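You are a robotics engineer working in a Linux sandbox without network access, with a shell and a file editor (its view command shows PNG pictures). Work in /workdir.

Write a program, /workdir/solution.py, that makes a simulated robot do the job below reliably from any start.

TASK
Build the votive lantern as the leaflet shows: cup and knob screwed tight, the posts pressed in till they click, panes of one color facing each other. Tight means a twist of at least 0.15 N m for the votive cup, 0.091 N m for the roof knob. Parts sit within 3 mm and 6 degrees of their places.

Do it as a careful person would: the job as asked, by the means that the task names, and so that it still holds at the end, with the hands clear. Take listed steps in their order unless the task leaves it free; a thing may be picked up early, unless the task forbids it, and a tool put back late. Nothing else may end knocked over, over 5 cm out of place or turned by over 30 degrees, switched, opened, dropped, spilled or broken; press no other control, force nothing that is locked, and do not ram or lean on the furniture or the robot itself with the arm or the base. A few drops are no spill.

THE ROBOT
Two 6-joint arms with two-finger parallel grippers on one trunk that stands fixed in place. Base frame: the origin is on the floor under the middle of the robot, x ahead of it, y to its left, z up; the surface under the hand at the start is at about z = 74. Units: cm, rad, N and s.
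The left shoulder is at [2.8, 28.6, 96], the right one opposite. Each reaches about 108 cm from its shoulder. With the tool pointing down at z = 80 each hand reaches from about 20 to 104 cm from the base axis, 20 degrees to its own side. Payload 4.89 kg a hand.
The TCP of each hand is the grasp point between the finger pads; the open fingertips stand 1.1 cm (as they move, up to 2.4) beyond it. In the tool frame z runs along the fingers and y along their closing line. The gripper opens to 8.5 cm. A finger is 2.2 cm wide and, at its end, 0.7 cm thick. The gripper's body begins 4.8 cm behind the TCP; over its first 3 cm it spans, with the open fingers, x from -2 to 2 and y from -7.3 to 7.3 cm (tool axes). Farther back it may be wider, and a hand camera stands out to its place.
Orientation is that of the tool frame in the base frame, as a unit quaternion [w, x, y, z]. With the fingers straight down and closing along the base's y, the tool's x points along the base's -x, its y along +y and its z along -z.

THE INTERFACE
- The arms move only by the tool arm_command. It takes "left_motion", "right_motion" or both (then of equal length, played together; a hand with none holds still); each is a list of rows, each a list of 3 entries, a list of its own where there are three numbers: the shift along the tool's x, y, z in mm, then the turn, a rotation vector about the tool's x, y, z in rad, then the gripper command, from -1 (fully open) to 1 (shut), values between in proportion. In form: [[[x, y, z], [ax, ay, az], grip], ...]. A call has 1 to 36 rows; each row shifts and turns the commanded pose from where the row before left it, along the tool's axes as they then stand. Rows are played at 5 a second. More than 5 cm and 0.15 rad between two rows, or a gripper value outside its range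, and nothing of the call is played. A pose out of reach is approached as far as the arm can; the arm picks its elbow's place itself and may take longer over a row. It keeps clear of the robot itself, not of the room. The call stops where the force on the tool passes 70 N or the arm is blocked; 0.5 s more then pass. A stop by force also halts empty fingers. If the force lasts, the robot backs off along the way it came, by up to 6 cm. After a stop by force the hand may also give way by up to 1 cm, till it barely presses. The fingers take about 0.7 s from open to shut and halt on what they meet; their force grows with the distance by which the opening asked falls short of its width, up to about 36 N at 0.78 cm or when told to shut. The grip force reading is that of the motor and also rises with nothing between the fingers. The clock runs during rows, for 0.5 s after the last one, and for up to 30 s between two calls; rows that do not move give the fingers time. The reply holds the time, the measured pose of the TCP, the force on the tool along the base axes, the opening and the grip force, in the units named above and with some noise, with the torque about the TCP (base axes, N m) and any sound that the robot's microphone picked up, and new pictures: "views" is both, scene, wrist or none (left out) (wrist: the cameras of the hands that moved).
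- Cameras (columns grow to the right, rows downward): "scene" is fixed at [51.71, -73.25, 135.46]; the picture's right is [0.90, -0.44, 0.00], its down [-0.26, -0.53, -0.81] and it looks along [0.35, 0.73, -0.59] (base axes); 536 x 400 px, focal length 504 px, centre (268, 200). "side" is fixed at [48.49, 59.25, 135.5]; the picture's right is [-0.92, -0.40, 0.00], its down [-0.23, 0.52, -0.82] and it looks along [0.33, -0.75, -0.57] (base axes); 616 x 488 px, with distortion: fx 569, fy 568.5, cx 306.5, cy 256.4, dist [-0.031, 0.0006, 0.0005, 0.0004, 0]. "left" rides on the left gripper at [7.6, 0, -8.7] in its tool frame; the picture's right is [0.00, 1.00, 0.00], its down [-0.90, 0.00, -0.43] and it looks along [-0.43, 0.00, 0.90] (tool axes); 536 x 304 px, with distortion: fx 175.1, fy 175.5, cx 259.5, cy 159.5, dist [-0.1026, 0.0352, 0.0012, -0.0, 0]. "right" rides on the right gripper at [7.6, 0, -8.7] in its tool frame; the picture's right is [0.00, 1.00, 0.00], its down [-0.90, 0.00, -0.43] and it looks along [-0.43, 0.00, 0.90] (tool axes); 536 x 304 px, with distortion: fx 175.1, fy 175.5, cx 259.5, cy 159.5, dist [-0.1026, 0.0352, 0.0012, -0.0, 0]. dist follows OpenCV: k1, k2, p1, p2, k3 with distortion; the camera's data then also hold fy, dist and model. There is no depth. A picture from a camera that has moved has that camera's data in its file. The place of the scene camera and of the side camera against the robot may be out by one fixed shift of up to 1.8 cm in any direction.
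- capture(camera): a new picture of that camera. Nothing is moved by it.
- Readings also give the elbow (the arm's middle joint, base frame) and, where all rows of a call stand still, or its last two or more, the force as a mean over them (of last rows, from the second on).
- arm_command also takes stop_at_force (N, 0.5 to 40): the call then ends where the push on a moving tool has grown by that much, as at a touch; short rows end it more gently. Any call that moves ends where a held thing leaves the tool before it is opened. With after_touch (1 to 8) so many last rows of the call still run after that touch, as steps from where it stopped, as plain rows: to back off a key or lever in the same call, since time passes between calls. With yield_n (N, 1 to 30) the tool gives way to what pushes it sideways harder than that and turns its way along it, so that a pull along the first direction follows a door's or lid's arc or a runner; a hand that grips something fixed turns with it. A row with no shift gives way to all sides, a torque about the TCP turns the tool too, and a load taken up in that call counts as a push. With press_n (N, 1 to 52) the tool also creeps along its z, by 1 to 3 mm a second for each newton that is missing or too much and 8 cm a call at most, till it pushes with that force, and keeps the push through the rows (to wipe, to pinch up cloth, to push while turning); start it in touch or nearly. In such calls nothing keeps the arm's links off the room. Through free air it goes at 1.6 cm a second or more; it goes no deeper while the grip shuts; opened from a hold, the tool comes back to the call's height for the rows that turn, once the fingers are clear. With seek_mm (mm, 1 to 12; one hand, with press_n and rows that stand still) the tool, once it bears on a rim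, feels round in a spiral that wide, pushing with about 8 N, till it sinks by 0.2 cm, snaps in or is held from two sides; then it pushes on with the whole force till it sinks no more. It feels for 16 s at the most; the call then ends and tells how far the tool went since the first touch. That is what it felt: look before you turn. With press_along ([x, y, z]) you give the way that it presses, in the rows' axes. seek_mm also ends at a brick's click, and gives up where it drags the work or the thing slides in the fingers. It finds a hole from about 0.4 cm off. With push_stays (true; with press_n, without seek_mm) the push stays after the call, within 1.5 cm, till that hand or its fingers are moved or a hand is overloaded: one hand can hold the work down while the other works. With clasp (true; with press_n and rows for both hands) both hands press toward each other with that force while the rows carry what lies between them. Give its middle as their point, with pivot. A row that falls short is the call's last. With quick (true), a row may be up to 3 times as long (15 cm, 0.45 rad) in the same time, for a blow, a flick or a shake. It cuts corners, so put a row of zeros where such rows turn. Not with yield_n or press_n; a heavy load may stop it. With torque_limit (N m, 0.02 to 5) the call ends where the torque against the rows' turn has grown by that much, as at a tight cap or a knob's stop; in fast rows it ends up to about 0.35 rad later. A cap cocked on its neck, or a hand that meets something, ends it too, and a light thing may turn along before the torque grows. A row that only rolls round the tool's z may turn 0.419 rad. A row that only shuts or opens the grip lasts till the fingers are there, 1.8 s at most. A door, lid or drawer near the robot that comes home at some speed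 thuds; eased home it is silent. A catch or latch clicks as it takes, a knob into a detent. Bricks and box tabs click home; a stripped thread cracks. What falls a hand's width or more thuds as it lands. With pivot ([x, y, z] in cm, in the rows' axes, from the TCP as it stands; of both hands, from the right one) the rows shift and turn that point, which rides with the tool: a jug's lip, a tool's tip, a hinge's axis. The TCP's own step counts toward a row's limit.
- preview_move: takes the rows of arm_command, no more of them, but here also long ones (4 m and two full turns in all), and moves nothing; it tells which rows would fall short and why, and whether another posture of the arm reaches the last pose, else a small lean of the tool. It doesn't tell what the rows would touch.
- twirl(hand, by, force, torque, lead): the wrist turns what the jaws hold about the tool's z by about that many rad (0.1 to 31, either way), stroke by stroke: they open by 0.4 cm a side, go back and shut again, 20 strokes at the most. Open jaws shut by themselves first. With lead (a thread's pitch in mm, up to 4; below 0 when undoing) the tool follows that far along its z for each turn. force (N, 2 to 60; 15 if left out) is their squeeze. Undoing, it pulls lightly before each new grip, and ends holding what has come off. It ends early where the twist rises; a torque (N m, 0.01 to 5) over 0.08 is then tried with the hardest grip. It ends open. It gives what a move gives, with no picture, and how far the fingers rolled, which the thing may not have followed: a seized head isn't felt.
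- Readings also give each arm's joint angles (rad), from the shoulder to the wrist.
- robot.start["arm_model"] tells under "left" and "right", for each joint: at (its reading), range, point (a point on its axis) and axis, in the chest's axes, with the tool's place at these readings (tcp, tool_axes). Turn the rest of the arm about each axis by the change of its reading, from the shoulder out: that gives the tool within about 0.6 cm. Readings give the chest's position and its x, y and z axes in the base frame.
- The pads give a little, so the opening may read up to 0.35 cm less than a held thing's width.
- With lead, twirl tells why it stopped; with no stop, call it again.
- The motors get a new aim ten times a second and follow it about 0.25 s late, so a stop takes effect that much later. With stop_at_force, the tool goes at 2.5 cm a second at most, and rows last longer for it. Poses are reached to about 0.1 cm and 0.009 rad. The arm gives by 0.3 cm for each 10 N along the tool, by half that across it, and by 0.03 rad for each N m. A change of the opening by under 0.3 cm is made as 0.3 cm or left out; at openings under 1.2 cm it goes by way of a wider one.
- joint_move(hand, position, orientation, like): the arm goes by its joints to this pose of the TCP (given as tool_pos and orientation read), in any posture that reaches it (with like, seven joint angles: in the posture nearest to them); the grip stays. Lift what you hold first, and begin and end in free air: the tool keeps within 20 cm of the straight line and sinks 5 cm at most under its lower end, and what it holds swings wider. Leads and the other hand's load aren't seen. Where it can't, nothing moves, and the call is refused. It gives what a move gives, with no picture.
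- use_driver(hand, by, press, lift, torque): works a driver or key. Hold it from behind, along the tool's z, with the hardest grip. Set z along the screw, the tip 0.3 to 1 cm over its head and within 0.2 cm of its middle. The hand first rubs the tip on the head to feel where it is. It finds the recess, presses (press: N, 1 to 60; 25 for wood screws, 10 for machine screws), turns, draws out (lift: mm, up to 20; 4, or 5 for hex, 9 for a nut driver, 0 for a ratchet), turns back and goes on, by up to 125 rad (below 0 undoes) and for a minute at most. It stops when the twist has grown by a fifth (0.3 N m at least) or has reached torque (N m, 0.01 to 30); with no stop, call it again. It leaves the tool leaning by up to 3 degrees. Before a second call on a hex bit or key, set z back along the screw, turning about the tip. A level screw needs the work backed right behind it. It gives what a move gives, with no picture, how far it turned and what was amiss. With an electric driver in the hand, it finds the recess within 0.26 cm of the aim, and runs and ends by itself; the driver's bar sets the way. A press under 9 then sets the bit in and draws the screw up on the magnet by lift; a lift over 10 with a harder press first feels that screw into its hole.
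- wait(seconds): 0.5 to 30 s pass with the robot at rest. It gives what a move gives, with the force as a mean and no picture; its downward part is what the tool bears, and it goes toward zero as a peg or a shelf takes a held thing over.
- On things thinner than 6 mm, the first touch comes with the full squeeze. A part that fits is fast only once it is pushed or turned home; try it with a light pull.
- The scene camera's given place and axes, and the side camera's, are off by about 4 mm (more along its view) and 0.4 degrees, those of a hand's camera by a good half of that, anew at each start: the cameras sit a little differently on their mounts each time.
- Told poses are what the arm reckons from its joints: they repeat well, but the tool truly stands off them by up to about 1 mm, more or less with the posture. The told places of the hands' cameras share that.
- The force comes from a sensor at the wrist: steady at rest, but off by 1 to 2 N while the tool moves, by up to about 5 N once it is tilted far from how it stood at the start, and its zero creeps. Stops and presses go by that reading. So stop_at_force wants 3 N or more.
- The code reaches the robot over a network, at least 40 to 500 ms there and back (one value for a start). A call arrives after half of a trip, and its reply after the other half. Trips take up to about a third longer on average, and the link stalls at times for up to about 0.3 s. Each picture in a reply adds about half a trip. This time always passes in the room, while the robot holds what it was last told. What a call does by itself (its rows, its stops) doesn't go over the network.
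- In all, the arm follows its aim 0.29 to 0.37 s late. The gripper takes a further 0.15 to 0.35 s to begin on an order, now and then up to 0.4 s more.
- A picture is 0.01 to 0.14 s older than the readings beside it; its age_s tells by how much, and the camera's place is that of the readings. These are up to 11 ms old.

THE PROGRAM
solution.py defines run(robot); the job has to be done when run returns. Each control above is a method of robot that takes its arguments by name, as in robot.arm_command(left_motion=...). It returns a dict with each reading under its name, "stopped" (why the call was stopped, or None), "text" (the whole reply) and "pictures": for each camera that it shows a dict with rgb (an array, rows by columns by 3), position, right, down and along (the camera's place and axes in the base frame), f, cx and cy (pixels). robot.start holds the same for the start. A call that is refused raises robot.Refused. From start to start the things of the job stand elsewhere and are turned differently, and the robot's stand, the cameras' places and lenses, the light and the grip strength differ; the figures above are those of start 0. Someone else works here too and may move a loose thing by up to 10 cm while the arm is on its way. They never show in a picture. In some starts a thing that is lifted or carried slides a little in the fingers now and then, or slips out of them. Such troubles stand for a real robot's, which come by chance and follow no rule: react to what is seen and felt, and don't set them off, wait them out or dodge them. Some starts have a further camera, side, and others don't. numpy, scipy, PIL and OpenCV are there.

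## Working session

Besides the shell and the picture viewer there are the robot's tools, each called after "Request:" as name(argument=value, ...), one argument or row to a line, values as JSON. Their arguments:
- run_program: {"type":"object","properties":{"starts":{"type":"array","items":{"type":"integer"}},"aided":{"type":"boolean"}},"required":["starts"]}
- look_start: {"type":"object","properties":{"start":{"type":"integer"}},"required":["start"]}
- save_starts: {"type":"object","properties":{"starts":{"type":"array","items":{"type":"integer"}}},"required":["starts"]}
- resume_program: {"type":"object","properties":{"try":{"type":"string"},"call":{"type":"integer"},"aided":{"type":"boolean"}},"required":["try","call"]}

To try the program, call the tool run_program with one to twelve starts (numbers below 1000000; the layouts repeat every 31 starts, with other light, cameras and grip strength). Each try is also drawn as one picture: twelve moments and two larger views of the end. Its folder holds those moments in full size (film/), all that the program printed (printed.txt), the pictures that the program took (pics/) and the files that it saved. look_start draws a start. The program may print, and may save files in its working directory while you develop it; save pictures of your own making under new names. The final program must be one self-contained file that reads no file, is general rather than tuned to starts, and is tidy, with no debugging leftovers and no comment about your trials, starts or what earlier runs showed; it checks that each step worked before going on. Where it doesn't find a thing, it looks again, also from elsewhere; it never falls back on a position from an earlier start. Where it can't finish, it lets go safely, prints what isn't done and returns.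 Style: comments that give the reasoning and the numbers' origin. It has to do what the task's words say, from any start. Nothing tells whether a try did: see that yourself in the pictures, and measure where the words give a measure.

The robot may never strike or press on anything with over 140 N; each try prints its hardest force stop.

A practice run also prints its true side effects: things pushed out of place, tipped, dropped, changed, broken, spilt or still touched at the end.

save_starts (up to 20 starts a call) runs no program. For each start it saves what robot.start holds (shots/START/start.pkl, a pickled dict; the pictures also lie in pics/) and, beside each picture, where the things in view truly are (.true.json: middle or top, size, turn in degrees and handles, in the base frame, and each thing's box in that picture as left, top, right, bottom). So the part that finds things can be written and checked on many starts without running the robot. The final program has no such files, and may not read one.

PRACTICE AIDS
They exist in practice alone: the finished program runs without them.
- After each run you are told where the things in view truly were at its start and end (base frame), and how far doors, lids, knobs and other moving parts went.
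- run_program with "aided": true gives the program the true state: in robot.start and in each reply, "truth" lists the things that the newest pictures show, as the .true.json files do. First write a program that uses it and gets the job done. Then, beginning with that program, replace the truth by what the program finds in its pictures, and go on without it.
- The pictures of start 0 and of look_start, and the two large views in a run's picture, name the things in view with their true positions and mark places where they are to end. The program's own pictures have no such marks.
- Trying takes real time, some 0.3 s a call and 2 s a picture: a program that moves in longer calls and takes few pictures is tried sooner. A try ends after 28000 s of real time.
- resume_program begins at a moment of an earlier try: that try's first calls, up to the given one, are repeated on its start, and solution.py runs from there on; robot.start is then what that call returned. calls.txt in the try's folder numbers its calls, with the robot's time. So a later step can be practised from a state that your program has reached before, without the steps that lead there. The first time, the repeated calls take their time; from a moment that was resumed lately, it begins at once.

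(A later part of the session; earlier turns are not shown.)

```bash
cd /workdir; cat dev/src/30_vision.py
```

```text
# ------------------------------------------------------------------ vision

WORK_AREA = np.array([[44.0, -52.0], [112.0, 48.0]])   # the top, as far as the arms reach
WOOD = np.array([150.0, 126.0, 88.0])                  # the top's colour in a balanced picture
LOOK_ALIKES = {"black": ["slate"], "orange": ["brass"], "brass": ["orange"]}


def above(value, limit, soft):
    """A soft test of value > limit, from 0 to 1."""
    return np.clip((value - limit) / (2 * soft) + 0.5, 0, 1)


def likeness(colour, rgb):
    """How much balanced pixels look like a material, from 0 to 1.

    Log ratios of the channels hardly change with shading. The limits lie between
    the values sampled from each material; the top itself has a yellow of 0.2 to 0.5
    and lies on the line on which ruddy is 0.
    """
    logs = np.log(rgb + 8)
    light = logs[..., 0] - math.log(WOOD[0] + 8)
    red, yellow = logs[..., 0] - logs[..., 1], logs[..., 1] - logs[..., 2]
    ruddy = red - 0.07 - 0.29 * yellow
    grey = above(0.19, yellow, 0.04) * above(0.12, np.abs(red), 0.03)
    if colour in ("stone", "paper", "steel", "slate"):
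        return grey * (above(-0.15, light, 0.15) if colour == "slate" else above(light, -0.3, 0.15))
    tests = {
        "hole": [(-0.35, light, 0.25)],
        "black": [(0.3 * grey - 0.85, light, 0.3), (0.65, yellow, 0.15), (ruddy, -0.2, 0.06)],
        "brass": [(yellow, 0.55, 0.12), (0.13, ruddy, 0.05), (ruddy, -0.16, 0.04)],
        "orange": [(np.maximum(ruddy, red - 0.25 - 0.25 * above(1.5, yellow, 0.3)), 0.15, 0.05),
                   (yellow, 0.45 * red + 0.1, 0.12)],
        "green": [(-0.13, ruddy, 0.06), (yellow, 0.25, 0.1)],
        "wax": [(red - yellow, 0.2, 0.1)],
        "walnut": [(ruddy, 0.04, 0.025), (0.3, ruddy, 0.06), (0.5, yellow, 0.15)],
        "beech": [(ruddy, 0.035, 0.02), (0.2, ruddy, 0.04), (yellow, 0.2, 0.06),
                  (0.9, yellow, 0.1), (light, -1.0, 0.2)]}
    return np.prod([above(*test) for test in tests[colour]], axis=0)


def sample(image, pixels):
    """An image's values at an array of (column, row) places; 0 outside it."""
    pixels = pixels.astype(np.float32)
    return cv2.remap(image, pixels[..., 0], pixels[..., 1], cv2.INTER_LINEAR)


class Camera:
    """What has been learnt about one hand's camera."""

    def __init__(self):
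        self.mount = np.eye(4)   # its true pose in the frame of its told pose
        self.wood = WOOD         # how the table looked in its last picture


class View:
    """One picture of a hand camera, balanced on the colour of the table."""

    def __init__(self, picture, camera, hand, things):
        axes = np.array([picture[key] for key in ("right", "down", "along")]).T
        self.told = pose(picture["position"], Rotation.from_matrix(axes).as_matrix())
        self.camera, self.hand = camera, hand
        self.lens = np.array([[picture["f"], 0, picture["cx"]],
                              [0, picture.get("fy", picture["f"]), picture["cy"]], [0, 0, 1]])
        self.dist = np.array(picture.get("dist", [0.0] * 5), float)
        raw = np.asarray(picture["rgb"], np.float32)
        self.size = np.array(raw.shape[1::-1])

        # Every fourth pixel is enough to tell the hand, the known things and the bare top apart.
        rows, columns = np.mgrid[2:raw.shape[0]:4, 2:raw.shape[1]:4]
        rays = self.rays(np.c_[columns.ravel(), rows.ravel()])
        origin = self.at[:3, 3]
        depth, colour = cast(things + [hand], origin, rays)
        self.expected = colour.reshape(rows.shape)
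        self.depth = cv2.resize(np.minimum(depth, 999).reshape(rows.shape).astype(np.float32),
                                tuple(self.size), interpolation=cv2.INTER_NEAREST)
        spots = (origin + rays * (TABLE - origin[2]) / np.minimum(rays[:, 2:], -1e-3))[:, :2]
        bare = ((colour == "table") & (spots > WORK_AREA[0] + 8).all(1)
                & (spots < WORK_AREA[1] - 10).all(1))
        wood = cv2.blur(raw, (3, 3))[rows, columns].reshape(-1, 3)[bare]
        wood = wood[(wood[:, 0] > 1.3 * wood[:, 2]) & (wood[:, 0] < 1.5 * wood[:, 1])]
        if len(wood) > 200:
            camera.wood = np.median(wood, axis=0)
        self.rgb = raw * (WOOD / camera.wood).astype(np.float32)
        self.looks = {}

    @property
    def at(self):
        return self.told @ self.camera.mount

    def slopes(self):
        """The gradient of the picture's brightness."""
        grey = np.sqrt(cv2.GaussianBlur(self.rgb.mean(axis=2), (0, 0), 0.8) + 20)
        return np.dstack(np.gradient(grey)[::-1])

    def look(self, colour):
        """The picture as likeness to one material."""
        if colour not in self.looks:
            smooth = cv2.GaussianBlur(self.rgb, (0, 0), 0.7)
            self.looks[colour] = likeness(colour, smooth).astype(np.float32)
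        return self.looks[colour]

    def telling(self, colour):
        """1 where a material would be news.

        That leaves out the hand, known things that look like it, and the leaflet with its drawings.
        """
        alike = ("hand", "paper", colour, *LOOK_ALIKES.get(colour, ()))
        taken = cv2.dilate(np.isin(self.expected, alike).astype(np.uint8), None)
        return 1 - cv2.resize(taken, tuple(self.size)).astype(np.float32)

    def rays(self, pixels):
        pixels = np.asarray(pixels, float).reshape(-1, 1, 2)
        flat = cv2.undistortPoints(pixels, self.lens, self.dist)
        return unit(np.c_[flat[:, 0], np.ones(len(flat))]) @ self.at[:3, :3].T

    def project(self, points):
        """The pixels of points; those behind the camera land outside the picture."""
        local = carry(inverse(self.at), points)
        x, y = np.clip(local[:, :2] / np.maximum(local[:, 2:], 1e-3), -3, 3).T
        k1, k2, p1, p2, k3 = self.dist
        square = x * x + y * y
        capped = np.minimum(square, 4)   # the lens model only holds inside the picture
        gain = 1 + capped * (k1 + capped * (k2 + capped * k3))
        bent = np.c_[x * gain + 2 * p1 * x * y + p2 * (square + 2 * x * x),
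                     y * gain + 2 * p2 * x * y + p1 * (square + 2 * y * y)]
        return bent * self.lens.diagonal()[:2] + self.lens[:2, 2]


class Sweep:
    """Finds things in a patch of the top by the colours seen at each place and height."""

    CELL = 0.5

    def __init__(self, views, patch):
        self.views = views
        self.xs, self.ys = [np.arange(low, high, self.CELL) for low, high in patch.T]
        self.layers, self.masks = {}, {}

    def layer(self, colour, height):
        """Likeness to a material over the patch at one height, averaged over the views."""
        if colour not in self.masks:
            self.masks[colour] = [view.telling(colour) for view in self.views]
        if (colour, height) not in self.layers:
            points = np.stack(np.meshgrid(self.xs, self.ys, height, indexing="ij"), -1)[:, :, 0]
            total = weight = 0
            for view, mask in zip(self.views, self.masks[colour]):
                pixels = view.project(points.reshape(-1, 3)).reshape(len(self.xs), -1, 2)
                depth = np.linalg.norm(points - view.at[:3, 3], axis=2)
                seen = sample(mask, pixels) * (depth < sample(view.depth, pixels) + 1)
                total, weight = total + seen * sample(view.look(colour), pixels), weight + seen
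            self.layers[colour, height] = total / np.maximum(weight, min(2, len(self.views)))
        return self.layers[colour, height]

    def match(self, thing, at):
        """For each place of a thing that stands as in at: its colours inside less those around."""
        change = at @ inverse(thing.at)
        bodies = [(part.shape, change @ part.at) for part in thing.group()]
        span = max(np.abs(carry(place, shape.corners)[:, :2]).max() for shape, place in bodies)
        count = math.ceil((span + 1.6) / self.CELL)
        cells = np.arange(-count, count + 1) * self.CELL
        score = 0
        colours = {shape.colour for shape, _ in bodies}
        for colour in colours:
            own = [(shape, place) for shape, place in bodies if shape.colour == colour]
            tops = np.concatenate([carry(place, shape.corners)[:, 2] for shape, place in own])
            heights = np.unique(np.round(
                2 * (tops.min() + np.ptp(tops) * np.array([0.2, 0.5, 0.85]))) / 2)
            points = np.stack(np.meshgrid(cells, cells, heights, indexing="ij"), -1)
            gap = np.min([shape.distance(carry(inverse(place), points.reshape(-1, 3)))
                          for shape, place in own], axis=0).reshape(points.shape[:3])
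            inside = gap < 0.2
            around = (gap < 1.6) & (gap.min(axis=2, keepdims=True) > 0.6)
            kernel = inside / max(inside.sum(), 1) - around / max(around.sum(), 1)
            for k, height in enumerate(heights):
                score = score + cv2.filter2D(self.layer(colour, height), -1, kernel[..., k],
                                             borderType=cv2.BORDER_REPLICATE)
        return score / len(colours)

    def guesses(self, thing, stances, most=3):
        """The best few places of a thing as (score, pose); stances are poses at x = y = 0."""
        scores = np.array([self.match(thing, stance) for stance in stances])
        best, found = scores.max(axis=0), []
        for _ in range(most):
            i, j = np.unravel_index(best.argmax(), best.shape)
            stance = stances[scores[:, i, j].argmax()]
            found.append((float(best[i, j]), shifted(stance, [self.xs[i], self.ys[j], 0])))
            best[max(i - 5, 0):i + 6, max(j - 5, 0):j + 6] = -1
        return found

    def tumbled(self, shape, most=2):
        """The best few poses of a shape that may lie in any way, as (score, pose).

        Random poses are scored by the colour inside less that around, and the best are
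        varied ever more finely.
        """
        heights = TABLE + self.CELL * np.arange(40)   # up to the top of the lantern
        volume = np.stack([self.layer(shape.colour, height) for height in heights], -1) ** 2
        corner = np.array([self.xs[0], self.ys[0], TABLE])
        cells = np.indices(volume.shape).reshape(3, -1).T * self.CELL + corner
        random = np.random.default_rng(0)
        points = random.uniform(shape.low - 1.5, shape.high + 1.5, (4000, 3))
        gap = shape.distance(points)
        inside, around = points[gap < 0], points[(gap > 0.7) & (gap < 1.5)]
        points = np.vstack([inside[:60], around[:60]]) - shape.middle
        weights = np.repeat([1 / 60, -0.5 / 60], 60)
        found = []
        for _ in range(most):
            chance = volume.ravel().astype(float) ** 2 + 1e-12
            places = cells[random.choice(len(cells), 4000, p=chance / chance.sum())]
            turns = Rotation.from_quat(random.normal(size=(4000, 4))).as_matrix()
            for spread in np.geomspace(1, 0.08, 16):
                spots = (places[:, None] + points @ turns.transpose(0, 2, 1) - corner) / self.CELL
                scores = weights @ map_coordinates(volume, spots.T, order=1)
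                best = np.argsort(-scores)[:100]
                parents = np.repeat(best, 12)
                change = random.normal(size=(len(parents), 6)) * spread
                change[::12] = 0   # each stays in the running as it is, with the best one first
                places = places[parents] + 0.7 * change[:, :3]
                turns = turn(0.3 * change[:, 3:]) @ turns[parents]
            found.append((scores.max(), pose(places[0], turns[0]) @ pose(-shape.middle)))
            near = np.linalg.norm(cells - places[0], axis=1) < shape.radius + 1
            volume[near.reshape(volume.shape)] = 0
        return found


def outline(thing, view, others, reach):
    """Measures how far a thing's outline in a picture is from where its pose puts it.

    Only edges are used that are in plain sight and have another material behind them.
    Gives the edge points, the gradient of each one's offset (px per cm), the offsets
    (px, nan where no fitting edge lies within reach cm), as three arrays.
    """
    origin = view.at[:3, 3]
    rows, owner = thing.shape.edges
    points = carry(thing.at, rows[:, 0])
    along, first, second = (rows[:, k] @ thing.at[:3, :3].T for k in (1, 2, 3))
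    sight = unit(points - origin)
    pixels = view.project(points)
    keep = (((first * sight).sum(1) * (second * sight).sum(1) < 0)
            & (pixels > 4).all(1) & (pixels < view.size - 5).all(1))
    if not keep.any():
        return np.zeros((0, 3)), np.zeros((0, 3)), np.zeros(0)
    first_faces = (first * sight).sum(1, keepdims=True) < 0
    creases = carry(thing.at, np.where(first_faces, rows[:, 4], rows[:, 5]))[keep]
    points, along, sight, pixels = points[keep], along[keep], sight[keep], pixels[keep]
    colour = np.array([solid.colour for solid in thing.shape.solids])[owner[keep]]

    slope = np.stack([view.project(points + 0.01 * axis) - pixels for axis in np.eye(3)], -1) / 0.01
    tangent = unit(np.einsum("nij,nj->ni", slope, along))
    normal = tangent[:, ::-1] * [1, -1]
    gradient = np.einsum("ni,nij->nj", normal, slope)
    outward = np.sign((gradient * (first + second)[keep]).sum(1, keepdims=True))
    normal, gradient = normal * outward, gradient * outward

    scene = others + [view.hand]
    depth = np.linalg.norm(points - origin, axis=1)
    before = cast(scene, origin, view.rays(pixels - 1.5 * normal))
    behind = cast(scene, origin, view.rays(pixels + 2.0 * normal))
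    keep = ((cast(scene, origin, sight)[0] > depth - 0.05)
            & ((before[1] == colour) | (before[0] > depth - 0.3))
            & (behind[1] != colour) & (behind[1] != "hand") & (behind[0] > depth - 0.6))
    points, gradient, colour = points[keep], gradient[keep], colour[keep]
    if not keep.any():
        return points, gradient, np.zeros(0)

    # Across each edge, in half pixels: the edge is the sharpest change of colour
    # that has the thing's material on its inner side and something else outside.
    limit = np.clip(reach * np.linalg.norm(gradient, axis=1, keepdims=True), 2.0, 16)
    steps = np.arange(-2 * math.ceil(limit.max()) - 12, 2 * math.ceil(limit.max()) + 6) / 2
    lines = pixels[keep, None] + steps[:, None] * normal[keep, None]
    profile = np.sqrt(sum(sample(view.rgb, lines + side * tangent[keep, None])
                          for side in (-1, 0, 1)) / 3 + 20)
    change = np.linalg.norm(np.roll(profile, 1, 1) - np.roll(profile, -1, 1), axis=2)
    alike = np.zeros(lines.shape[:2])
    for name in set(colour):
        alike[colour == name] = sample(view.look(name), lines[colour == name])
    # Glossy parts mirror their surroundings near the outline, so colour farther in counts too.
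    inner = np.max([np.roll(alike, k, 1) * (1 - 0.05 * k) for k in (2, 4, 7, 10)], axis=0)
    contrast = inner - np.roll(alike, -4, 1)
    peak = (change >= np.roll(change, 1, 1)) & (change >= np.roll(change, -1, 1))
    merit = (peak * change * np.maximum(contrast, 0) * (np.abs(steps) < limit)
             * np.exp(-0.5 * (steps / limit) ** 2))
    best = np.clip(merit.argmax(axis=1), 1, len(steps) - 2)
    index = np.arange(len(best))
    low, top, high = (change[index, best + k] for k in (-1, 0, 1))
    offset = steps[best] + 0.25 * (high - low) / np.maximum(2 * top - low - high, 1e-6)
    found = (merit[index, best] > 0) & (contrast[index, best] > 0.15) & (top > 0.2)

    # A side face in the shade can merge with the ground, and then the edge found is the
    # crease above it. The nearer one is taken; where both are within reach, it counts less.
    crease = ((view.project(creases) - pixels) * normal).sum(1)[keep]
    offset -= crease * (np.abs(offset - crease) < np.abs(offset))
    trust = np.where((np.abs(crease) > 1) & (np.abs(crease) < limit[:, 0]), 0.4, 1)
    return points, gradient * trust[:, None], np.where(found, offset * trust, np.nan)


def sharp_edges(thing, view, others):
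    """For each point of a thing's sharp edges that is in sight: how clear an edge runs along there.

    Unlike the outline this includes edges inside it, such as the near rim of the cup.
    """
    origin, rows = view.at[:3, 3], thing.shape.edges[0]
    rows = rows[(rows[:, 2] * rows[:, 3]).sum(1) < 0.8]   # the faces differ by 37 degrees or more
    points = carry(thing.at, rows[:, 0])
    pixels = view.project(points)
    tangent = unit(view.project(carry(thing.at, rows[:, 0] + 0.01 * rows[:, 1])) - pixels)
    normal = tangent[:, ::-1] * [1, -1]
    slopes = sample(view.slopes, pixels[:, None] + np.arange(-2, 3)[:, None] * normal[:, None])
    agreement = (slopes * normal[:, None]).sum(2) / (np.linalg.norm(slopes, axis=2) + 0.05)
    in_sight = (cast(others + [view.hand], origin, unit(points - origin))[0]
                > np.linalg.norm(points - origin, axis=1) - 0.05)
    return (agreement ** 4).max(axis=1)[in_sight]


def nudge(motion):
    """The pose of a small motion: a shift and a rotation vector."""
    return pose(motion[:3], turn(motion[3:]))


def fit(thing, views, scene, play, axes=np.eye(3), reaches=(1.2, 0.6, 0.3, 0.15), mount=None):
    """Moves a thing, riders and all, till its outline lies on the edges in the views.

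    play says how far it may be from its present pose: three shifts and three turns
    about the given axes. With mount, the play of the views' camera, that is fitted too.
    Gives the share of the outline that was confirmed, and the number of points tried.
    """
    group = thing.group()
    scene = group + [other for other in scene if other not in group]
    spread = np.maximum(np.r_[play, np.zeros(6) if mount is None else mount], 1e-5)
    moved = np.zeros(12)
    for reach in reaches:
        pivot = pose(thing.middle(), axes)
        rows, offsets, scales = [], [], []
        for view, part in itertools.product(views, group):
            points, gradient, offset = outline(part, view, scene, reach)
            rows.append(np.hstack([
                sign * vector @ frame[:3, :3] for sign, frame in ((1, pivot), (-1, view.at))
                for vector in (gradient, np.cross(points - frame[:3, 3], gradient))]))
            offsets.append(offset)
            scales.append(np.maximum(0.3 * reach * np.linalg.norm(gradient, axis=1), 0.5))
        rows, offsets, scales = np.vstack(rows), np.concatenate(offsets), np.concatenate(scales)
        tried, found = len(offsets), ~np.isnan(offsets)
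        rows, offsets, scales = rows[found], offsets[found], scales[found]
        step = np.zeros(12)
        for widening in (4, 2, 1, 1, 1):
            # Cauchy weights; neighbouring points share their errors, so each counts as 1.5 px.
            weight = 1 / (1 + ((offsets - rows @ step) / (widening * scales)) ** 2) / 1.5 ** 2
            step = np.linalg.solve((rows.T * weight) @ rows + np.diag(spread ** -2.0),
                                   (rows.T * weight) @ offsets - moved / spread ** 2)
        moved += step
        thing.move(pivot @ nudge(step[:6]) @ inverse(pivot) @ thing.at)
        if mount is not None:
            views[0].camera.mount = views[0].camera.mount @ nudge(step[6:])
    return (np.abs(offsets - rows @ step) < 1.2).sum() / max(tried, 1), tried


def fit_closely(thing, view, scene, play, reach, axes=np.eye(3)):
    """As fit, in one view. A wide search can catch a wrong edge, so a narrow one competes."""
    before, results = thing.at, []
    for reaches in ((0.3, 0.2, 0.15), (reach, reach / 2, 0.3, 0.2, 0.15)):
        thing.move(before)
        results.append((*fit(thing, [view], scene, play, axes, reaches), thing.at))
    share, tried, at = max(results, key=lambda result: result[0])
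    thing.move(at)
    return share, tried
```

```bash
cd /workdir; cat dev/src/60_scene.py; sed -n 1,205p dev/src/20_shapes.py | grep -n -A14 -E "^(KNOB|ROOF|CUP|BASE|SLACK|THREADED|WIDE_PARTS) " | head -120
```

```text
# ------------------------------------------------------------ the workplace

# In how many ways a thing looks the same when turned about its z; 0 for round ones.
WAYS = {BASE: 4, CUP: 0, CANDLE: 0, POST: 4, ORANGE_PANE: 2, GREEN_PANE: 2, FRAME: 4, ROOF: 4,
        KNOB: 0, POST_HOLDER: 2, PANE_RACK: 1}
STANDS = (BASE, POST_HOLDER, PANE_RACK)   # these are never lifted, so they stay upright
PANES = (ORANGE_PANE, GREEN_PANE)
WIDE_PARTS = (FRAME, ROOF)
THREADED = (CUP, KNOB)
# The tilts at which parts come to rest; the cup can lie on its stem and the edge of its bowl,
# and the knob on the shoulder of its dome.
RESTS = {CUP: (0, 0.95, QUARTER, math.pi), KNOB: (0, QUARTER, 1.97, math.pi),
         CANDLE: (0, QUARTER), POST: (0, QUARTER), ORANGE_PANE: (0, QUARTER),
         GREEN_PANE: (0, QUARTER), FRAME: (0,), ROOF: (0,)}
# How far a long part can slide down between the pads before it is lost.
SLACK = {POST: 4.5, ORANGE_PANE: 2.5, GREEN_PANE: 2.5}
# Places for pictures of the whole top, from over the tallest parts: x, y on the own side, lean.
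OVERVIEW = [(62, 30, 0), (82, 30, 0), (80, 6, 0.2), (60, 5, 0)]
SECOND_OVERVIEW = [(50, 20, 0), (72, 44, 0), (82, 18, 0.4), (70, -8, 0)]
OVERVIEW_HEIGHT = 101.0
# In Sweep.tumbled a part in plain sight scores over 0.6, and stray colour under 0.2.
LEAST_SCORE = 0.3


def upright(shape):
    """The stances of a shape on its foot, 7.5 degrees apart."""
    ways = WAYS[shape]
    return [pose(UP * TABLE, yaw=k * math.pi / 24) for k in range(48 // ways if ways else 1)]


def tipped(shape, tilt, heading, middle):
    """The pose of a shape on the top with its middle over a point, tipped toward a heading."""
    axes = turn(UP * (heading + QUARTER)) @ turn([tilt, 0, 0])
    place = middle - axes @ shape.middle
    return pose([*place[:2], TABLE - (shape.corners @ axes[2]).min()], axes)


def flipped(shape, at):
    """A pose turned end for end, so that the shape's main solid stays where it is."""
    heights = shape.solids[0].corners[:, 2]
    return at @ pose(UP * (heights.min() + heights.max()), turn([math.pi, 0, 0]))


def patch_round(point, half):
    """A square patch, as far as it lies on the top."""
    middle = np.clip(point[:2], *WORK_AREA)
    return np.clip([middle - half, middle + half], *WORK_AREA)


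class Workplace:
    """The two arms and the things on the top: moving among them, and finding them."""

    def __init__(self, robot):
        self.robot = robot
        self.arms = [Arm(robot, name) for name in SIDE]
        self.base = Thing("base", BASE)
        self.holder, self.rack = Thing("post holder", POST_HOLDER), Thing("pane rack", PANE_RACK)
        self.posts = [Thing("post", POST, pose([x, 0, SLOT_FLOOR])) for x in POST_ROW]
        kinds = [("orange pane", ORANGE_PANE), ("green pane", GREEN_PANE)] * 2
        self.panes = [Thing(*kind, pose([0, y, SLOT_FLOOR])) for kind, y in zip(kinds, PANE_ROW)]
        for post, pane in zip(self.posts, self.panes):
            post.ride_on(self.holder)
            pane.ride_on(self.rack)
        self.cup, self.candle = Thing("cup", CUP), Thing("candle", CANDLE)
        self.frame, self.roof = Thing("frame", FRAME), Thing("roof", ROOF)
        self.knob, self.leaflet = Thing("knob", KNOB), Thing("leaflet", LEAFLET)
        self.known = []     # the things that have been found
        self.busy = None    # the arm that is not parked

    # ---- moving about

    def other(self, arm):
        return self.arms[1 - self.arms.index(arm)]

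    @staticmethod
    def parking(arm):
        return pose([42, 50 * arm.side, 104], tool_axes(0))

    def space(self, arm, ignored=None):
        """The room that an arm has once the other one is parked."""
        things = [thing for thing in self.known if thing not in (arm.held, ignored)]
        return Space(arm.side, things, self.parking(self.other(arm)))

    @staticmethod
    def loads(arm):
        """The held part as it sits in the hand, and as it would after a slide."""
        if not arm.held:
            return []
        shape = arm.held.shape
        return [(shape, arm.in_hand @ pose(-UP * slide)) for slide in {0, SLACK.get(shape, 0)}]

    def travel(self, arm, goal):
        """Takes a hand to a pose; the other hand first gets out of the way."""
        if self.busy not in (arm, None):
            self.park(self.busy)
        self.busy = arm
        arm.follow(self.space(arm).route(arm.aim, goal, arm.opening, self.loads(arm)))

    def park(self, arm):
        self.travel(arm, self.parking(arm))
        self.busy = None

    def view_from(self, arm, at, sought=()):
        self.travel(arm, within_reach(arm.side, at))
        return arm.look([thing for thing in self.known if thing not in sought])

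    def overview(self, places, sought=()):
        """Pictures of the whole top, by the hand that holds a part or else by both."""
        arms = [arm for arm in self.arms if arm.held] or sorted(
            self.arms, key=lambda arm: arm is not self.busy)
        views = []
        for arm in arms:
            if not arm.held:
                arm.fingers(WIDE_OPEN)
            for x, y, lean in places:
                at = pose([x, y * arm.side, OVERVIEW_HEIGHT], tool_axes(0, lean))
                views.append(self.view_from(arm, at, sought))
        return views

    def views_round(self, point, height, sought=(), arm=None):
        """Three pictures of a place from different sides, at that height if there is room."""
        arm = arm or min(self.arms, key=lambda arm: np.linalg.norm(point - shoulder(arm.side))
                         - 8 * (arm is self.busy) - 99 * bool(arm.held))
        if not arm.held:
            arm.fingers(WIDE_OPEN)
        space, views = self.space(arm), []
        for yaw in heading_to(arm.side, point) + np.array([-1.5, 0, 1.5]):
            at = within_reach(arm.side, pose([*point[:2], height], tool_axes(yaw)))
            while space.clearance(at, arm.opening, self.loads(arm)) < 2 and at[2, 3] < 112:
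                at = within_reach(arm.side, shifted(at, UP * 2))
            views.append(self.view_from(arm, at, sought))
        return views

    # ---- finding things

    def survey(self):
        """Finds everything, and learns how each camera sits on its hand."""
        self.busy = self.arms[1]
        self.park(self.arms[1])
        loose = [self.base, self.rack, self.holder, self.roof, self.frame,
                 self.candle, self.cup, self.knob]
        views = []
        for places in (OVERVIEW, SECOND_OVERVIEW):
            views += self.overview(places)
            sweep = Sweep(views, WORK_AREA)
            missing = [thing.name for thing in loose
                       if thing not in self.known and not self.find(thing, sweep)]
            self.find_leaflet(views)
            if not missing:
                break
        else:
            raise Trouble("not found: " + ", ".join(missing))
        for arm in self.arms[::-1]:
            self.calibrate(arm)

    def overlaps(self, thing):
        """Whether a thing is believed to be inside another one."""
        inner = carry(thing.at, 0.7 * thing.shape.corners + 0.3 * thing.shape.middle)
        return any(other.shape.distance(carry(inverse(other.at), inner)).min() < -0.25
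                   for other in self.known if other not in thing.group())

    def find(self, thing, sweep):
        """Looks for an upright thing in a sweep; tells whether it was found, and then places it."""
        before, best, best_merit = thing.at, None, 0.12
        for score, at in sweep.guesses(thing, upright(thing.shape)):
            thing.move(at)
            if score > 0.15 and not self.overlaps(thing):
                share, tried = fit(thing, sweep.views, self.known,
                                   (1, 1, 0, 0, 0, 0.1 * bool(WAYS[thing.shape])))
                if share > 0.3 and tried >= 15 and score * share > best_merit:
                    best, best_merit = thing.at, score * share
        thing.move(before if best is None else best)
        if best is not None and thing not in self.known:
            self.known += thing.group()
        return best is not None

    def find_leaflet(self, views):
        """The leaflet is only in the way; its foot is sought facing the robot, behind the parts."""
        sweep = Sweep(views, WORK_AREA + [[26, 0], [4, 0]])
        stances = [pose(UP * TABLE, yaw=yaw) for yaw in np.arange(-2.7, -0.4, 0.087)]
        fits = []
        for _, at in sweep.guesses(Thing("foot", LEAFLET_FOOT), stances, most=6):
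            self.leaflet.move(at)
            share, _ = fit(self.leaflet, views, self.known, (5, 2, 0, 0, 0, 0.1),
                           reaches=(4, 4, 2, 1))
            fits.append((share, self.leaflet.at))
        share, self.leaflet.at = max(fits, key=lambda pair: pair[0])
        if share > 0.3 and self.leaflet not in self.known:
            self.known.append(self.leaflet)

    def calibrate(self, arm):
        """Fits camera and base together: the camera's offset turns with the wrist, the base not."""
        for _ in range(3):
            views = self.views_round(self.base.middle(), TABLE + 17.5, arm=arm)
            # The task puts the mount's error at about 2 mm and 0.2 degrees.
            fit(self.base, views, self.known, (1, 1, 0, 0, 0, 0.1),
                reaches=(1, 0.5, 0.3, 0.2, 0.15), mount=(0.2, 0.2, 0.15, 0.004, 0.004, 0.004))
            if all(self.seen(self.base, view) for view in views):
                return
            arm.camera.mount = np.eye(4)
            self.find_again(self.base)
        raise Trouble(f"the {arm.name} camera could not be calibrated on the base")

    def seen(self, thing, view):
        """Whether a view shows a thing where it is believed; None if it can't tell."""
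        offsets = np.hstack([outline(part, view, self.known, 0.3)[2] for part in thing.group()])
        return None if len(offsets) < 15 else bool(np.mean(~np.isnan(offsets)) > 0.4)

    def refit(self, thing, view, play=0.4):
        """Corrects a thing's place from one view; tells how much outline confirmed it."""
        before = thing.at
        turning = 0.1 * play * (WAYS[thing.shape] > 0 or lean_of(before) > 0.2)
        share, tried = fit_closely(thing, view, self.known, (play, play, 0, 0, 0, turning), 0.8)
        if share > 0.35 and tried >= 15:
            return share * tried
        thing.move(before)
        return 0

    def find_again(self, thing, likely=()):
        """Looks for a thing that is not where it was: round that place, then all over the top.

        One that stood on the top has been shifted and will still stand. A part that was
        dropped may lie in any way, but most often in one of the likely poses.
        """
        print(f"Looking for the {thing.name}.")
        sought, reach, before = thing.group(), thing.shape.radius, thing.middle()
        stood = not likely and lean_of(thing.at) < 0.02 and abs(thing.at[2, 3] - TABLE) < 0.1
        for places in (None, OVERVIEW, SECOND_OVERVIEW):
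            if places:
                sweep = Sweep(self.overview(places, sought), WORK_AREA)
            else:
                # A thing is moved by 10 cm at most, and mostly falls no farther off.
                sweep = Sweep(self.views_round(before, OVERVIEW_HEIGHT, sought),
                              patch_round(before, 13 + reach))
            if stood and self.find(thing, sweep):
                return
            for score, at in [] if thing.shape in STANDS else sweep.tumbled(thing.shape):
                if score > LEAST_SCORE:
                    point = carry(at, thing.shape.middle)
                    believed, thing.at = thing.at, at   # the hand is to keep clear of it there
                    views = self.views_round(point, point[2] + 6 + reach, sought)
                    thing.at = believed
                    if self.find_fallen(thing, Sweep(views, patch_round(point, 4 + reach)), likely):
                        return
            # A thin part that stands among others like it makes no mark in a sweep.
            if likely and not places and self.find_fallen(thing, sweep, likely):
                return
        raise Trouble(f"the {thing.name} was not found")

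    def could_lean(self, part):
        """Whether a part could stay as it is believed to be tilted, against another thing.

        The cup mirrors the ground, which hides a moderate tilt; and no post stands on its pin.
        """
        upward = part.at[2, 2]
        if (part.shape is CUP and abs(upward) > 0.75) or (part.shape is POST and upward < -0.7):
            return False
        skin = carry(part.at, part.shape.skin)
        return any(other.shape.distance(carry(inverse(other.at), skin)).min() < 0.5
                   for other in self.known if other not in (part, self.leaflet))

    def resting_poses(self, part, rough):
        """The ways in which a part can rest near a rough pose, on the top or on another thing."""
        shape, middle = part.shape, carry(rough, part.shape.middle)
        others = [thing for thing in self.known if thing is not part]
        depth = np.median(cast(others, middle + UP * 50, unit(ANY_WAY - UP * 50))[0])
        support = max(middle[2] + 50 - depth - TABLE, 0)   # the height of what lies under it
        for tilt, height in itertools.product(RESTS[shape], {0, support}):
            if tilt % math.pi == 0:
                headings = [math.atan2(rough[1, 0], rough[0, 0]) - QUARTER]
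            else:
                step = QUARTER if shape in SLACK else math.pi / 6
                headings = math.atan2(rough[1, 2], rough[0, 2]) + np.arange(0, 6.2, step)
            for heading in headings:
                yield shifted(tipped(shape, tilt, heading, middle), UP * height)

    def find_fallen(self, part, sweep, likely):
        """Makes out how a part lies in a small sweep; tells whether it did, and then places it.

        The outline is fitted from many poses: the likely ones, such as the part's seats, which
        count for most; those in which it can rest; and tilted ones, by trial and error.
        """
        shape, before, results = part.shape, part.at, []
        seated, resting = (0.1, 0.1, 0, 0, 0, 0.01), (0.5, 0.5, 0, 0, 0, 0.15)
        tilted = (0.8, 0.8, 0.8, 0.3, 0.3, 0.3)

        def attempt(at, play, weight):
            part.at = at
            share, tried = fit(part, sweep.views, self.known, play)
            if play is seated:
                sound = apart(at, part.at) < 0.4
            else:   # hollows aren't modelled, so a very good fit may overlap another thing
                sound = ((share > 0.8 or not self.overlaps(part))
                         and (play is resting or self.could_lean(part)))
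            # Found edges count for the pose, and missed ones half as much against it.
            merit = weight * tried * (1.5 * share - 0.5)
            sound = sound and share > 0.5 and merit > 10
            clear = np.hstack([0] + [sharp_edges(part, view, self.known) for view in sweep.views])
            results.append((merit * clear.mean() ** 3, sound, part.at))
            results.sort(key=lambda result: -result[0])
            return share * sound

        # A part that is off a likely pose confirms under half of the outline there.
        settled = max([attempt(at, seated, 1.8) for at in likely], default=0) > 0.62
        score, rough = sweep.tumbled(shape, most=1)[0]
        if score > LEAST_SCORE and not settled:
            for at in self.resting_poses(part, rough):
                attempt(at, resting, 1.3)
            random, centre = np.random.default_rng(0), pose(shape.middle)
            for k in range(120):
                at = rough if k < 8 else results[random.integers(3)][2]
                at = flipped(shape, at) if k % 2 else at
                motion = random.normal(size=6) * np.repeat([0.5, 1.3 / shape.radius], 3) * (k > 3)
                motion[4] += QUARTER * (shape in PANES and k % 4 > 1)   # a pane is nearly square
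                attempt(at @ centre @ nudge(motion) @ inverse(centre), tilted, 1.0)
        good = [at for merit, sound, at in results if sound and merit > 0.4 * results[0][0]]
        part.at = good[0] if good else before
        if not good:
            return False
        # These look the same end for end: the upper end is taken to be the higher or nearer one.
        if shape in (*PANES, FRAME, CANDLE) and part.at[:3, 2] @ [-1, 0, 3] < 0:
            part.at = flipped(shape, part.at)
        part.ride_on(None)
        return True
106:BASE = Shape(block("stone", (0, 5.9), (3.0, 5.9)),
107-             lathed("brass", (3.0, 0.3), (4.0, 0.3), sides=8),
108-             *[block("hole", (3.0, 0.82), (3.01, 0.82), at=at) for at in CORNERS])
109:CUP = Shape(lathed("brass", (1.45, 2.26), (3.4, 2.26)), lathed("brass", (0, 1.0), (1.45, 1.0)))
110-CANDLE = Shape(lathed("wax", (0, 1.8), (4.05, 1.9)))
111-POST = Shape(block("black", (0, 0.6), (0.3, 0.77), (10.6, 0.77), (SHOULDER, 0.6)),
112-             lathed("steel", (SHOULDER, 0.3), (11.4, 0.3), (11.9, 0.08), sides=8))
113-ORANGE_PANE = Shape(block("orange", (0, 3.85, 0.15), (9.5, 3.85, 0.15)))
114-GREEN_PANE = Shape(block("green", (0, 3.85, 0.15), (9.5, 3.85, 0.15)))
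115-FRAME = Shape(*[cuboid("walnut", (-5.6, 5.6), (3.5 * s, 5.6 * s), (0, 1.2)) for s in (-1, 1)],
116-              *[cuboid("walnut", (3.5 * s, 5.6 * s), (-5.6, 5.6), (0, 1.2)) for s in (-1, 1)],
117-              *[block("hole", (1.2, 0.35), (1.21, 0.35), at=at) for at in CORNERS])
118:ROOF = Shape(block("slate", (0.65, 5.4), (0.95, 5.4), (3.3, 2.0)),
119-             block("slate", (0, 3.4), (0.65, 3.4)),
120-             lathed("slate", (3.3, 1.7), (4.7, 1.7)),
121-             lathed("brass", (4.7, 0.3), (5.7, 0.3), sides=8))
122:KNOB = Shape(lathed("brass", (0, 1.28), (1.35, 1.28), (1.7, 1.0), (1.95, 0.6), (2.05, 0.2),
123-                    sides=16))
124-POST_HOLDER = Shape(block("beech", (0, 10.0, 2.8), (2.4, 10.0, 2.8)))
125-PANE_RACK = Shape(block("beech", (0, 5.0, 8.5), (2.2, 5.0, 8.5)))
126-# The leaflet leans back from its origin; from above, its foot shows as a pale strip.
127-LEAFLET = Shape(Solid("paper", [(x, y + back, z) for x in (-21, 21) for back in (0, 0.4)
128-                                for y, z in ((0, 0), (11.7, 26.5))]))
129-LEAFLET_FOOT = Shape(cuboid("paper", (-21, 21), (0.2, 1.2), (0, 0.4)))
130-
131-
132-def fingertip(opening):
133-    """How far the fingertips stand beyond the TCP: the links swing on an arc."""
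134-    return 2.4 - 1.3 * (min(opening, 8.5) / 8.5) ** 2.6
135-
136-
```

```bash
cd /workdir; for p in knob cup; do echo $p; grep -h "  lower $p" runs/*/trace.txt | awk '{print $NF}' | sort -n | uniq -c | tr '\n' ';'; echo; done; grep -h -B6 "caught" runs/*/trace.txt | cut -c1-170 | head -60; ls runs | tr '\n' ' '
```

```text
knob
      1 -0.61;      1 -0.55;      1 -0.51;      1 0.0;      1 0.08;      1 0.12;      1 0.13;      1 0.37;
cup
      1 -0.04;      1 0.0;      1 0.39;      1 0.4;      1 0.65;      1 0.78;
[ 33    90]   refit cup q 0.68/60 moved [-0.02  0.11] err [-0.09 -0.01 -0.  ] yaw 0.0 tilt 0.0/0
[ 33    90]   refit cup q 0.62/60 moved [-0.01  0.01] err [-0.09 -0.01 -0.  ] yaw 0.0 tilt 0.0/0
[ 40   105]   held cup q 0.78/36 shift [0. 0. 0.] rot [-0. -0.  0.] err [-0.1   0.04 -0.07] yaw 0.0 tilt 0.2/0
[ 40   105]   refit base q 0.96/171 moved [-0.01  0.02] err [0.02 0.02 0.  ] yaw 0.3 tilt 0.0/0
[ 40   105] PRINT INJECTED MISS cup
[ 43   110]     arm_c l [71.02, 4.46, 81.12] F [0.8, -0.3, 1.2] T [0.05, 0.04, 0.0] op 4.56 ['touch']
[ 46   114]   caught False
[ 47   115]     arm_c l [71.0, 4.46, 81.1] F [-1.8, 0.3, 6.3] T [0.06, 0.06, -0.03] op 4.56 []
[ 48   116]     arm_c l [71.0, 4.46, 81.1] F [-1.4, 0.1, 5.8] T [0.1, 0.09, -0.02] op 4.56 []
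[ 50   119]     arm_c l [70.99, 4.49, 81.12] F [0.0, -0.5, 1.1] T [0.07, 0.02, 0.02] op 4.56 ['touch']
[ 53   123]   caught False
[ 54   124]     arm_c l [70.98, 4.49, 81.14] F [-1.0, -0.3, 6.2] T [0.16, 0.18, 0.0] op 4.56 []
[ 55   126]     arm_c l [70.98, 4.49, 81.14] F [-1.3, 0.1, 5.9] T [0.11, 0.13, -0.01] op 4.56 []
[ 57   128]     arm_c l [71.02, 4.51, 81.11] F [0.4, -0.5, 1.0] T [0.08, 0.05, -0.02] op 4.56 ['touch']
[ 60   132]   caught False
[ 61   133]     arm_c l [70.98, 4.51, 81.11] F [-1.4, 0.5, 6.2] T [0.05, 0.14, -0.02] op 4.56 []
[ 62   135]     arm_c l [70.99, 4.51, 81.11] F [-1.3, 1.0, 5.9] T [-0.04, 0.11, -0.01] op 4.56 []
[ 64   137]     arm_c l [70.88, 4.53, 81.13] F [0.4, -0.5, 0.3] T [0.07, 0.06, -0.02] op 4.56 ['touch']
[ 67   141]   caught False
[ 68   142]     arm_c l [70.86, 4.52, 81.11] F [-1.2, 0.9, 6.3] T [0.01, 0.16, -0.03] op 4.56 []
[ 69   144]     arm_c l [70.87, 4.52, 81.11] F [-0.9, 0.8, 6.3] T [0.03, 0.17, -0.03] op 4.56 []
[ 71   146]     arm_c l [70.87, 4.57, 81.09] F [0.6, -0.1, 0.6] T [0.02, 0.05, 0.0] op 4.56 ['touch']
[ 74   150]   caught False
[ 75   151]     arm_c l [70.89, 4.56, 81.11] F [-1.1, 0.2, 5.6] T [0.04, 0.06, 0.0] op 4.56 []
[ 76   153]     arm_c l [70.9, 4.56, 81.11] F [-0.8, 0.1, 5.5] T [0.05, 0.09, 0.0] op 4.56 []
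[ 78   156]     arm_c l [70.86, 4.63, 81.1] F [-0.2, -0.5, 0.8] T [0.06, 0.02, -0.01] op 4.56 ['touch']
[ 81   159]   caught False
[ 82   160]     arm_c l [70.85, 4.62, 81.1] F [-0.9, 0.6, 6.1] T [0.02, 0.13, -0.01] op 4.56 []
[ 83   162]     arm_c l [70.85, 4.62, 81.1] F [-1.4, 0.3, 6.1] T [0.06, 0.05, -0.01] op 4.56 []
[ 85   165]     arm_c l [70.76, 4.6, 81.1] F [0.5, -0.2, 1.2] T [-0.02, 0.06, -0.01] op 4.56 ['touch']
[ 88   168]   caught False
--
[442  1008]   refit knob q 0.86/42 moved [ 0. -0.] err [-0.03 -0.04  0.03] yaw 0.0 tilt 0.0/0
[449  1024]   held knob q 1.00/21 shift [0. 0. 0.] rot [ 0.  0. -0.] err [ 0.02  0.02 -0.03] yaw 0.0 tilt 0.2/1
[449  1024]   refit base q 0.87/239 moved [-0.14  0.07] err [-0.02 -0.02  0.  ] yaw -0.0 tilt 0.0/0
[449  1024]   refit roof q 0.94/77 moved [0.01 0.04] err [-0.01  0.03 -0.05] yaw 1.4 tilt 0.0/0
[449  1024] PRINT INJECTED MISS knob
[452  1030]     arm_c l [70.98, 4.47, 95.46] F [0.8, 0.3, 1.4] T [-0.02, 0.14, 0.0] op 2.57 ['touch']
[455  1034]   caught False
[456  1035]     arm_c l [70.97, 4.47, 95.44] F [-0.6, 1.1, 5.9] T [-0.08, 0.08, -0.02] op 2.57 []
[457  1036]     arm_c l [70.97, 4.47, 95.44] F [-0.7, 1.0, 6.4] T [-0.09, 0.05, -0.02] op 2.57 []
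[459  1039]     arm_c l [70.99, 4.47, 95.47] F [-0.4, 0.4, 1.1] T [-0.02, -0.02, -0.02] op 2.57 ['touch']
[462  1043]   caught False
[463  1044]     arm_c l [70.97, 4.51, 95.48] F [-0.5, 0.8, 6.3] T [-0.05, 0.09, -0.03] op 2.57 []
[464  1046]     arm_c l [70.98, 4.51, 95.48] F [-0.4, 0.8, 6.1] T [-0.07, 0.09, -0.03] op 2.57 []
[466  1048]     arm_c l [70.99, 4.53, 95.46] F [0.2, 0.5, 1.1] T [-0.05, 0.03, -0.01] op 2.57 ['touch']
[469  1052]   caught False
--
[472  1056] PRINT The knob stopped 0.4 cm over its seat; trying again.
[475  1060]   held knob q 1.00/21 shift [-0.07  0.   -0.09] rot [-0.   -0.01 -0.  ] err [ 0.09 -0.01  0.04] yaw 0.0 tilt 0.2/1
[475  1060]   refit base q 0.96/231 moved [0.03 0.  ] err [ 0.01 -0.01  0.  ] yaw 0.1 tilt 0.0/0
[475  1060]   refit roof q 0.95/76 moved [0.05 0.  ] err [ 0.07  0.13 -0.05] yaw 1.8 tilt 0.0/0
[475  1060] PRINT INJECTED LOW knob
[478  1065]     arm_c l [70.71, 4.22, 95.11] F [0.6, -0.2, 1.1] T [0.02, 0.01, -0.01] op 2.57 ['touch']
[481  1069]   caught True
--
[ 33    94]   refit cup q 0.82/60 moved [0.09 0.63] err [-0.1  -0.14 -0.  ] yaw 0.0 tilt 0.0/0
[ 33    94]   refit cup q 0.85/60 moved [-0.01  0.03] err [-0.1  -0.11 -0.  ] yaw 0.0 tilt 0.0/0
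[ 40   112]   held cup q 1.00/35 shift [0. 0. 0.] rot [-0.  0.  0.] err [0.05 0.04 0.07] yaw 0.0 tilt 0.2/0
[ 40   112]   refit base q 0.97/174 moved [0.07 0.04] err [ 0.08  0.02 -0.  ] yaw -0.4 tilt 0.0/0
003_start0 004_start0 005_start0 006_start0 007_start0 008_start0 009_start0 010_start1 010_start11 010_start16 010_start2 010_start21 010_start23 010_start26 010_start3 010_start4 010_start6 010_start8 010_start9 011_start1 011_start3 012_start3 012_start4 013_start3 014_start3 015_start0 015_start12 015_start23 015_start4 015_start5 015_start7 016_start4 017_start1 017_start10 017_start2 017_start8 018_start10 018_start13 018_start14 018_start15 018_start17 018_start2 019_start10 019_start18 019_start19 019_start20 019_start22 019_start24 020_start25 020_start27 020_start28 020_start29 020_start30 020_start31 020_start34 020_start37 021_start25 021_start27 021_start28 022_start29 022_start30 023_start35 023_start36 023_start38 023_start39 023_start40 023_start42 024_start40 025_start43 025_start44 025_start45 025_start46 025_start47 025_start48 025_start49 025_start50 026_start51 026_start52 026_start53 026_start54 026_start55 026_start56 027_start51 028_start100 028_start101 028_start102 028_start103 029_start104 029_start105 029_start106 029_start107 029_start108 029_start109 029_start110 029_start111 030_start104 031_start57 031_start58 032_start58 033_start54 034_start112 034_start113 034_start114 034_start115 034_start116 034_start117 034_start118 034_start119 034_start120 034_start121 035_start85 036_start122 036_start123 036_start124 036_start125 036_start126 036_start127 036_start128 036_start129 036_start130 036_start131 037_start128 038_start51 039_start51 040_start132 040_start133 040_start134 040_start135 040_start136 040_start137 040_start138 040_start139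 040_start140 040_start141 041_start133 042_start133 043_start133 
```

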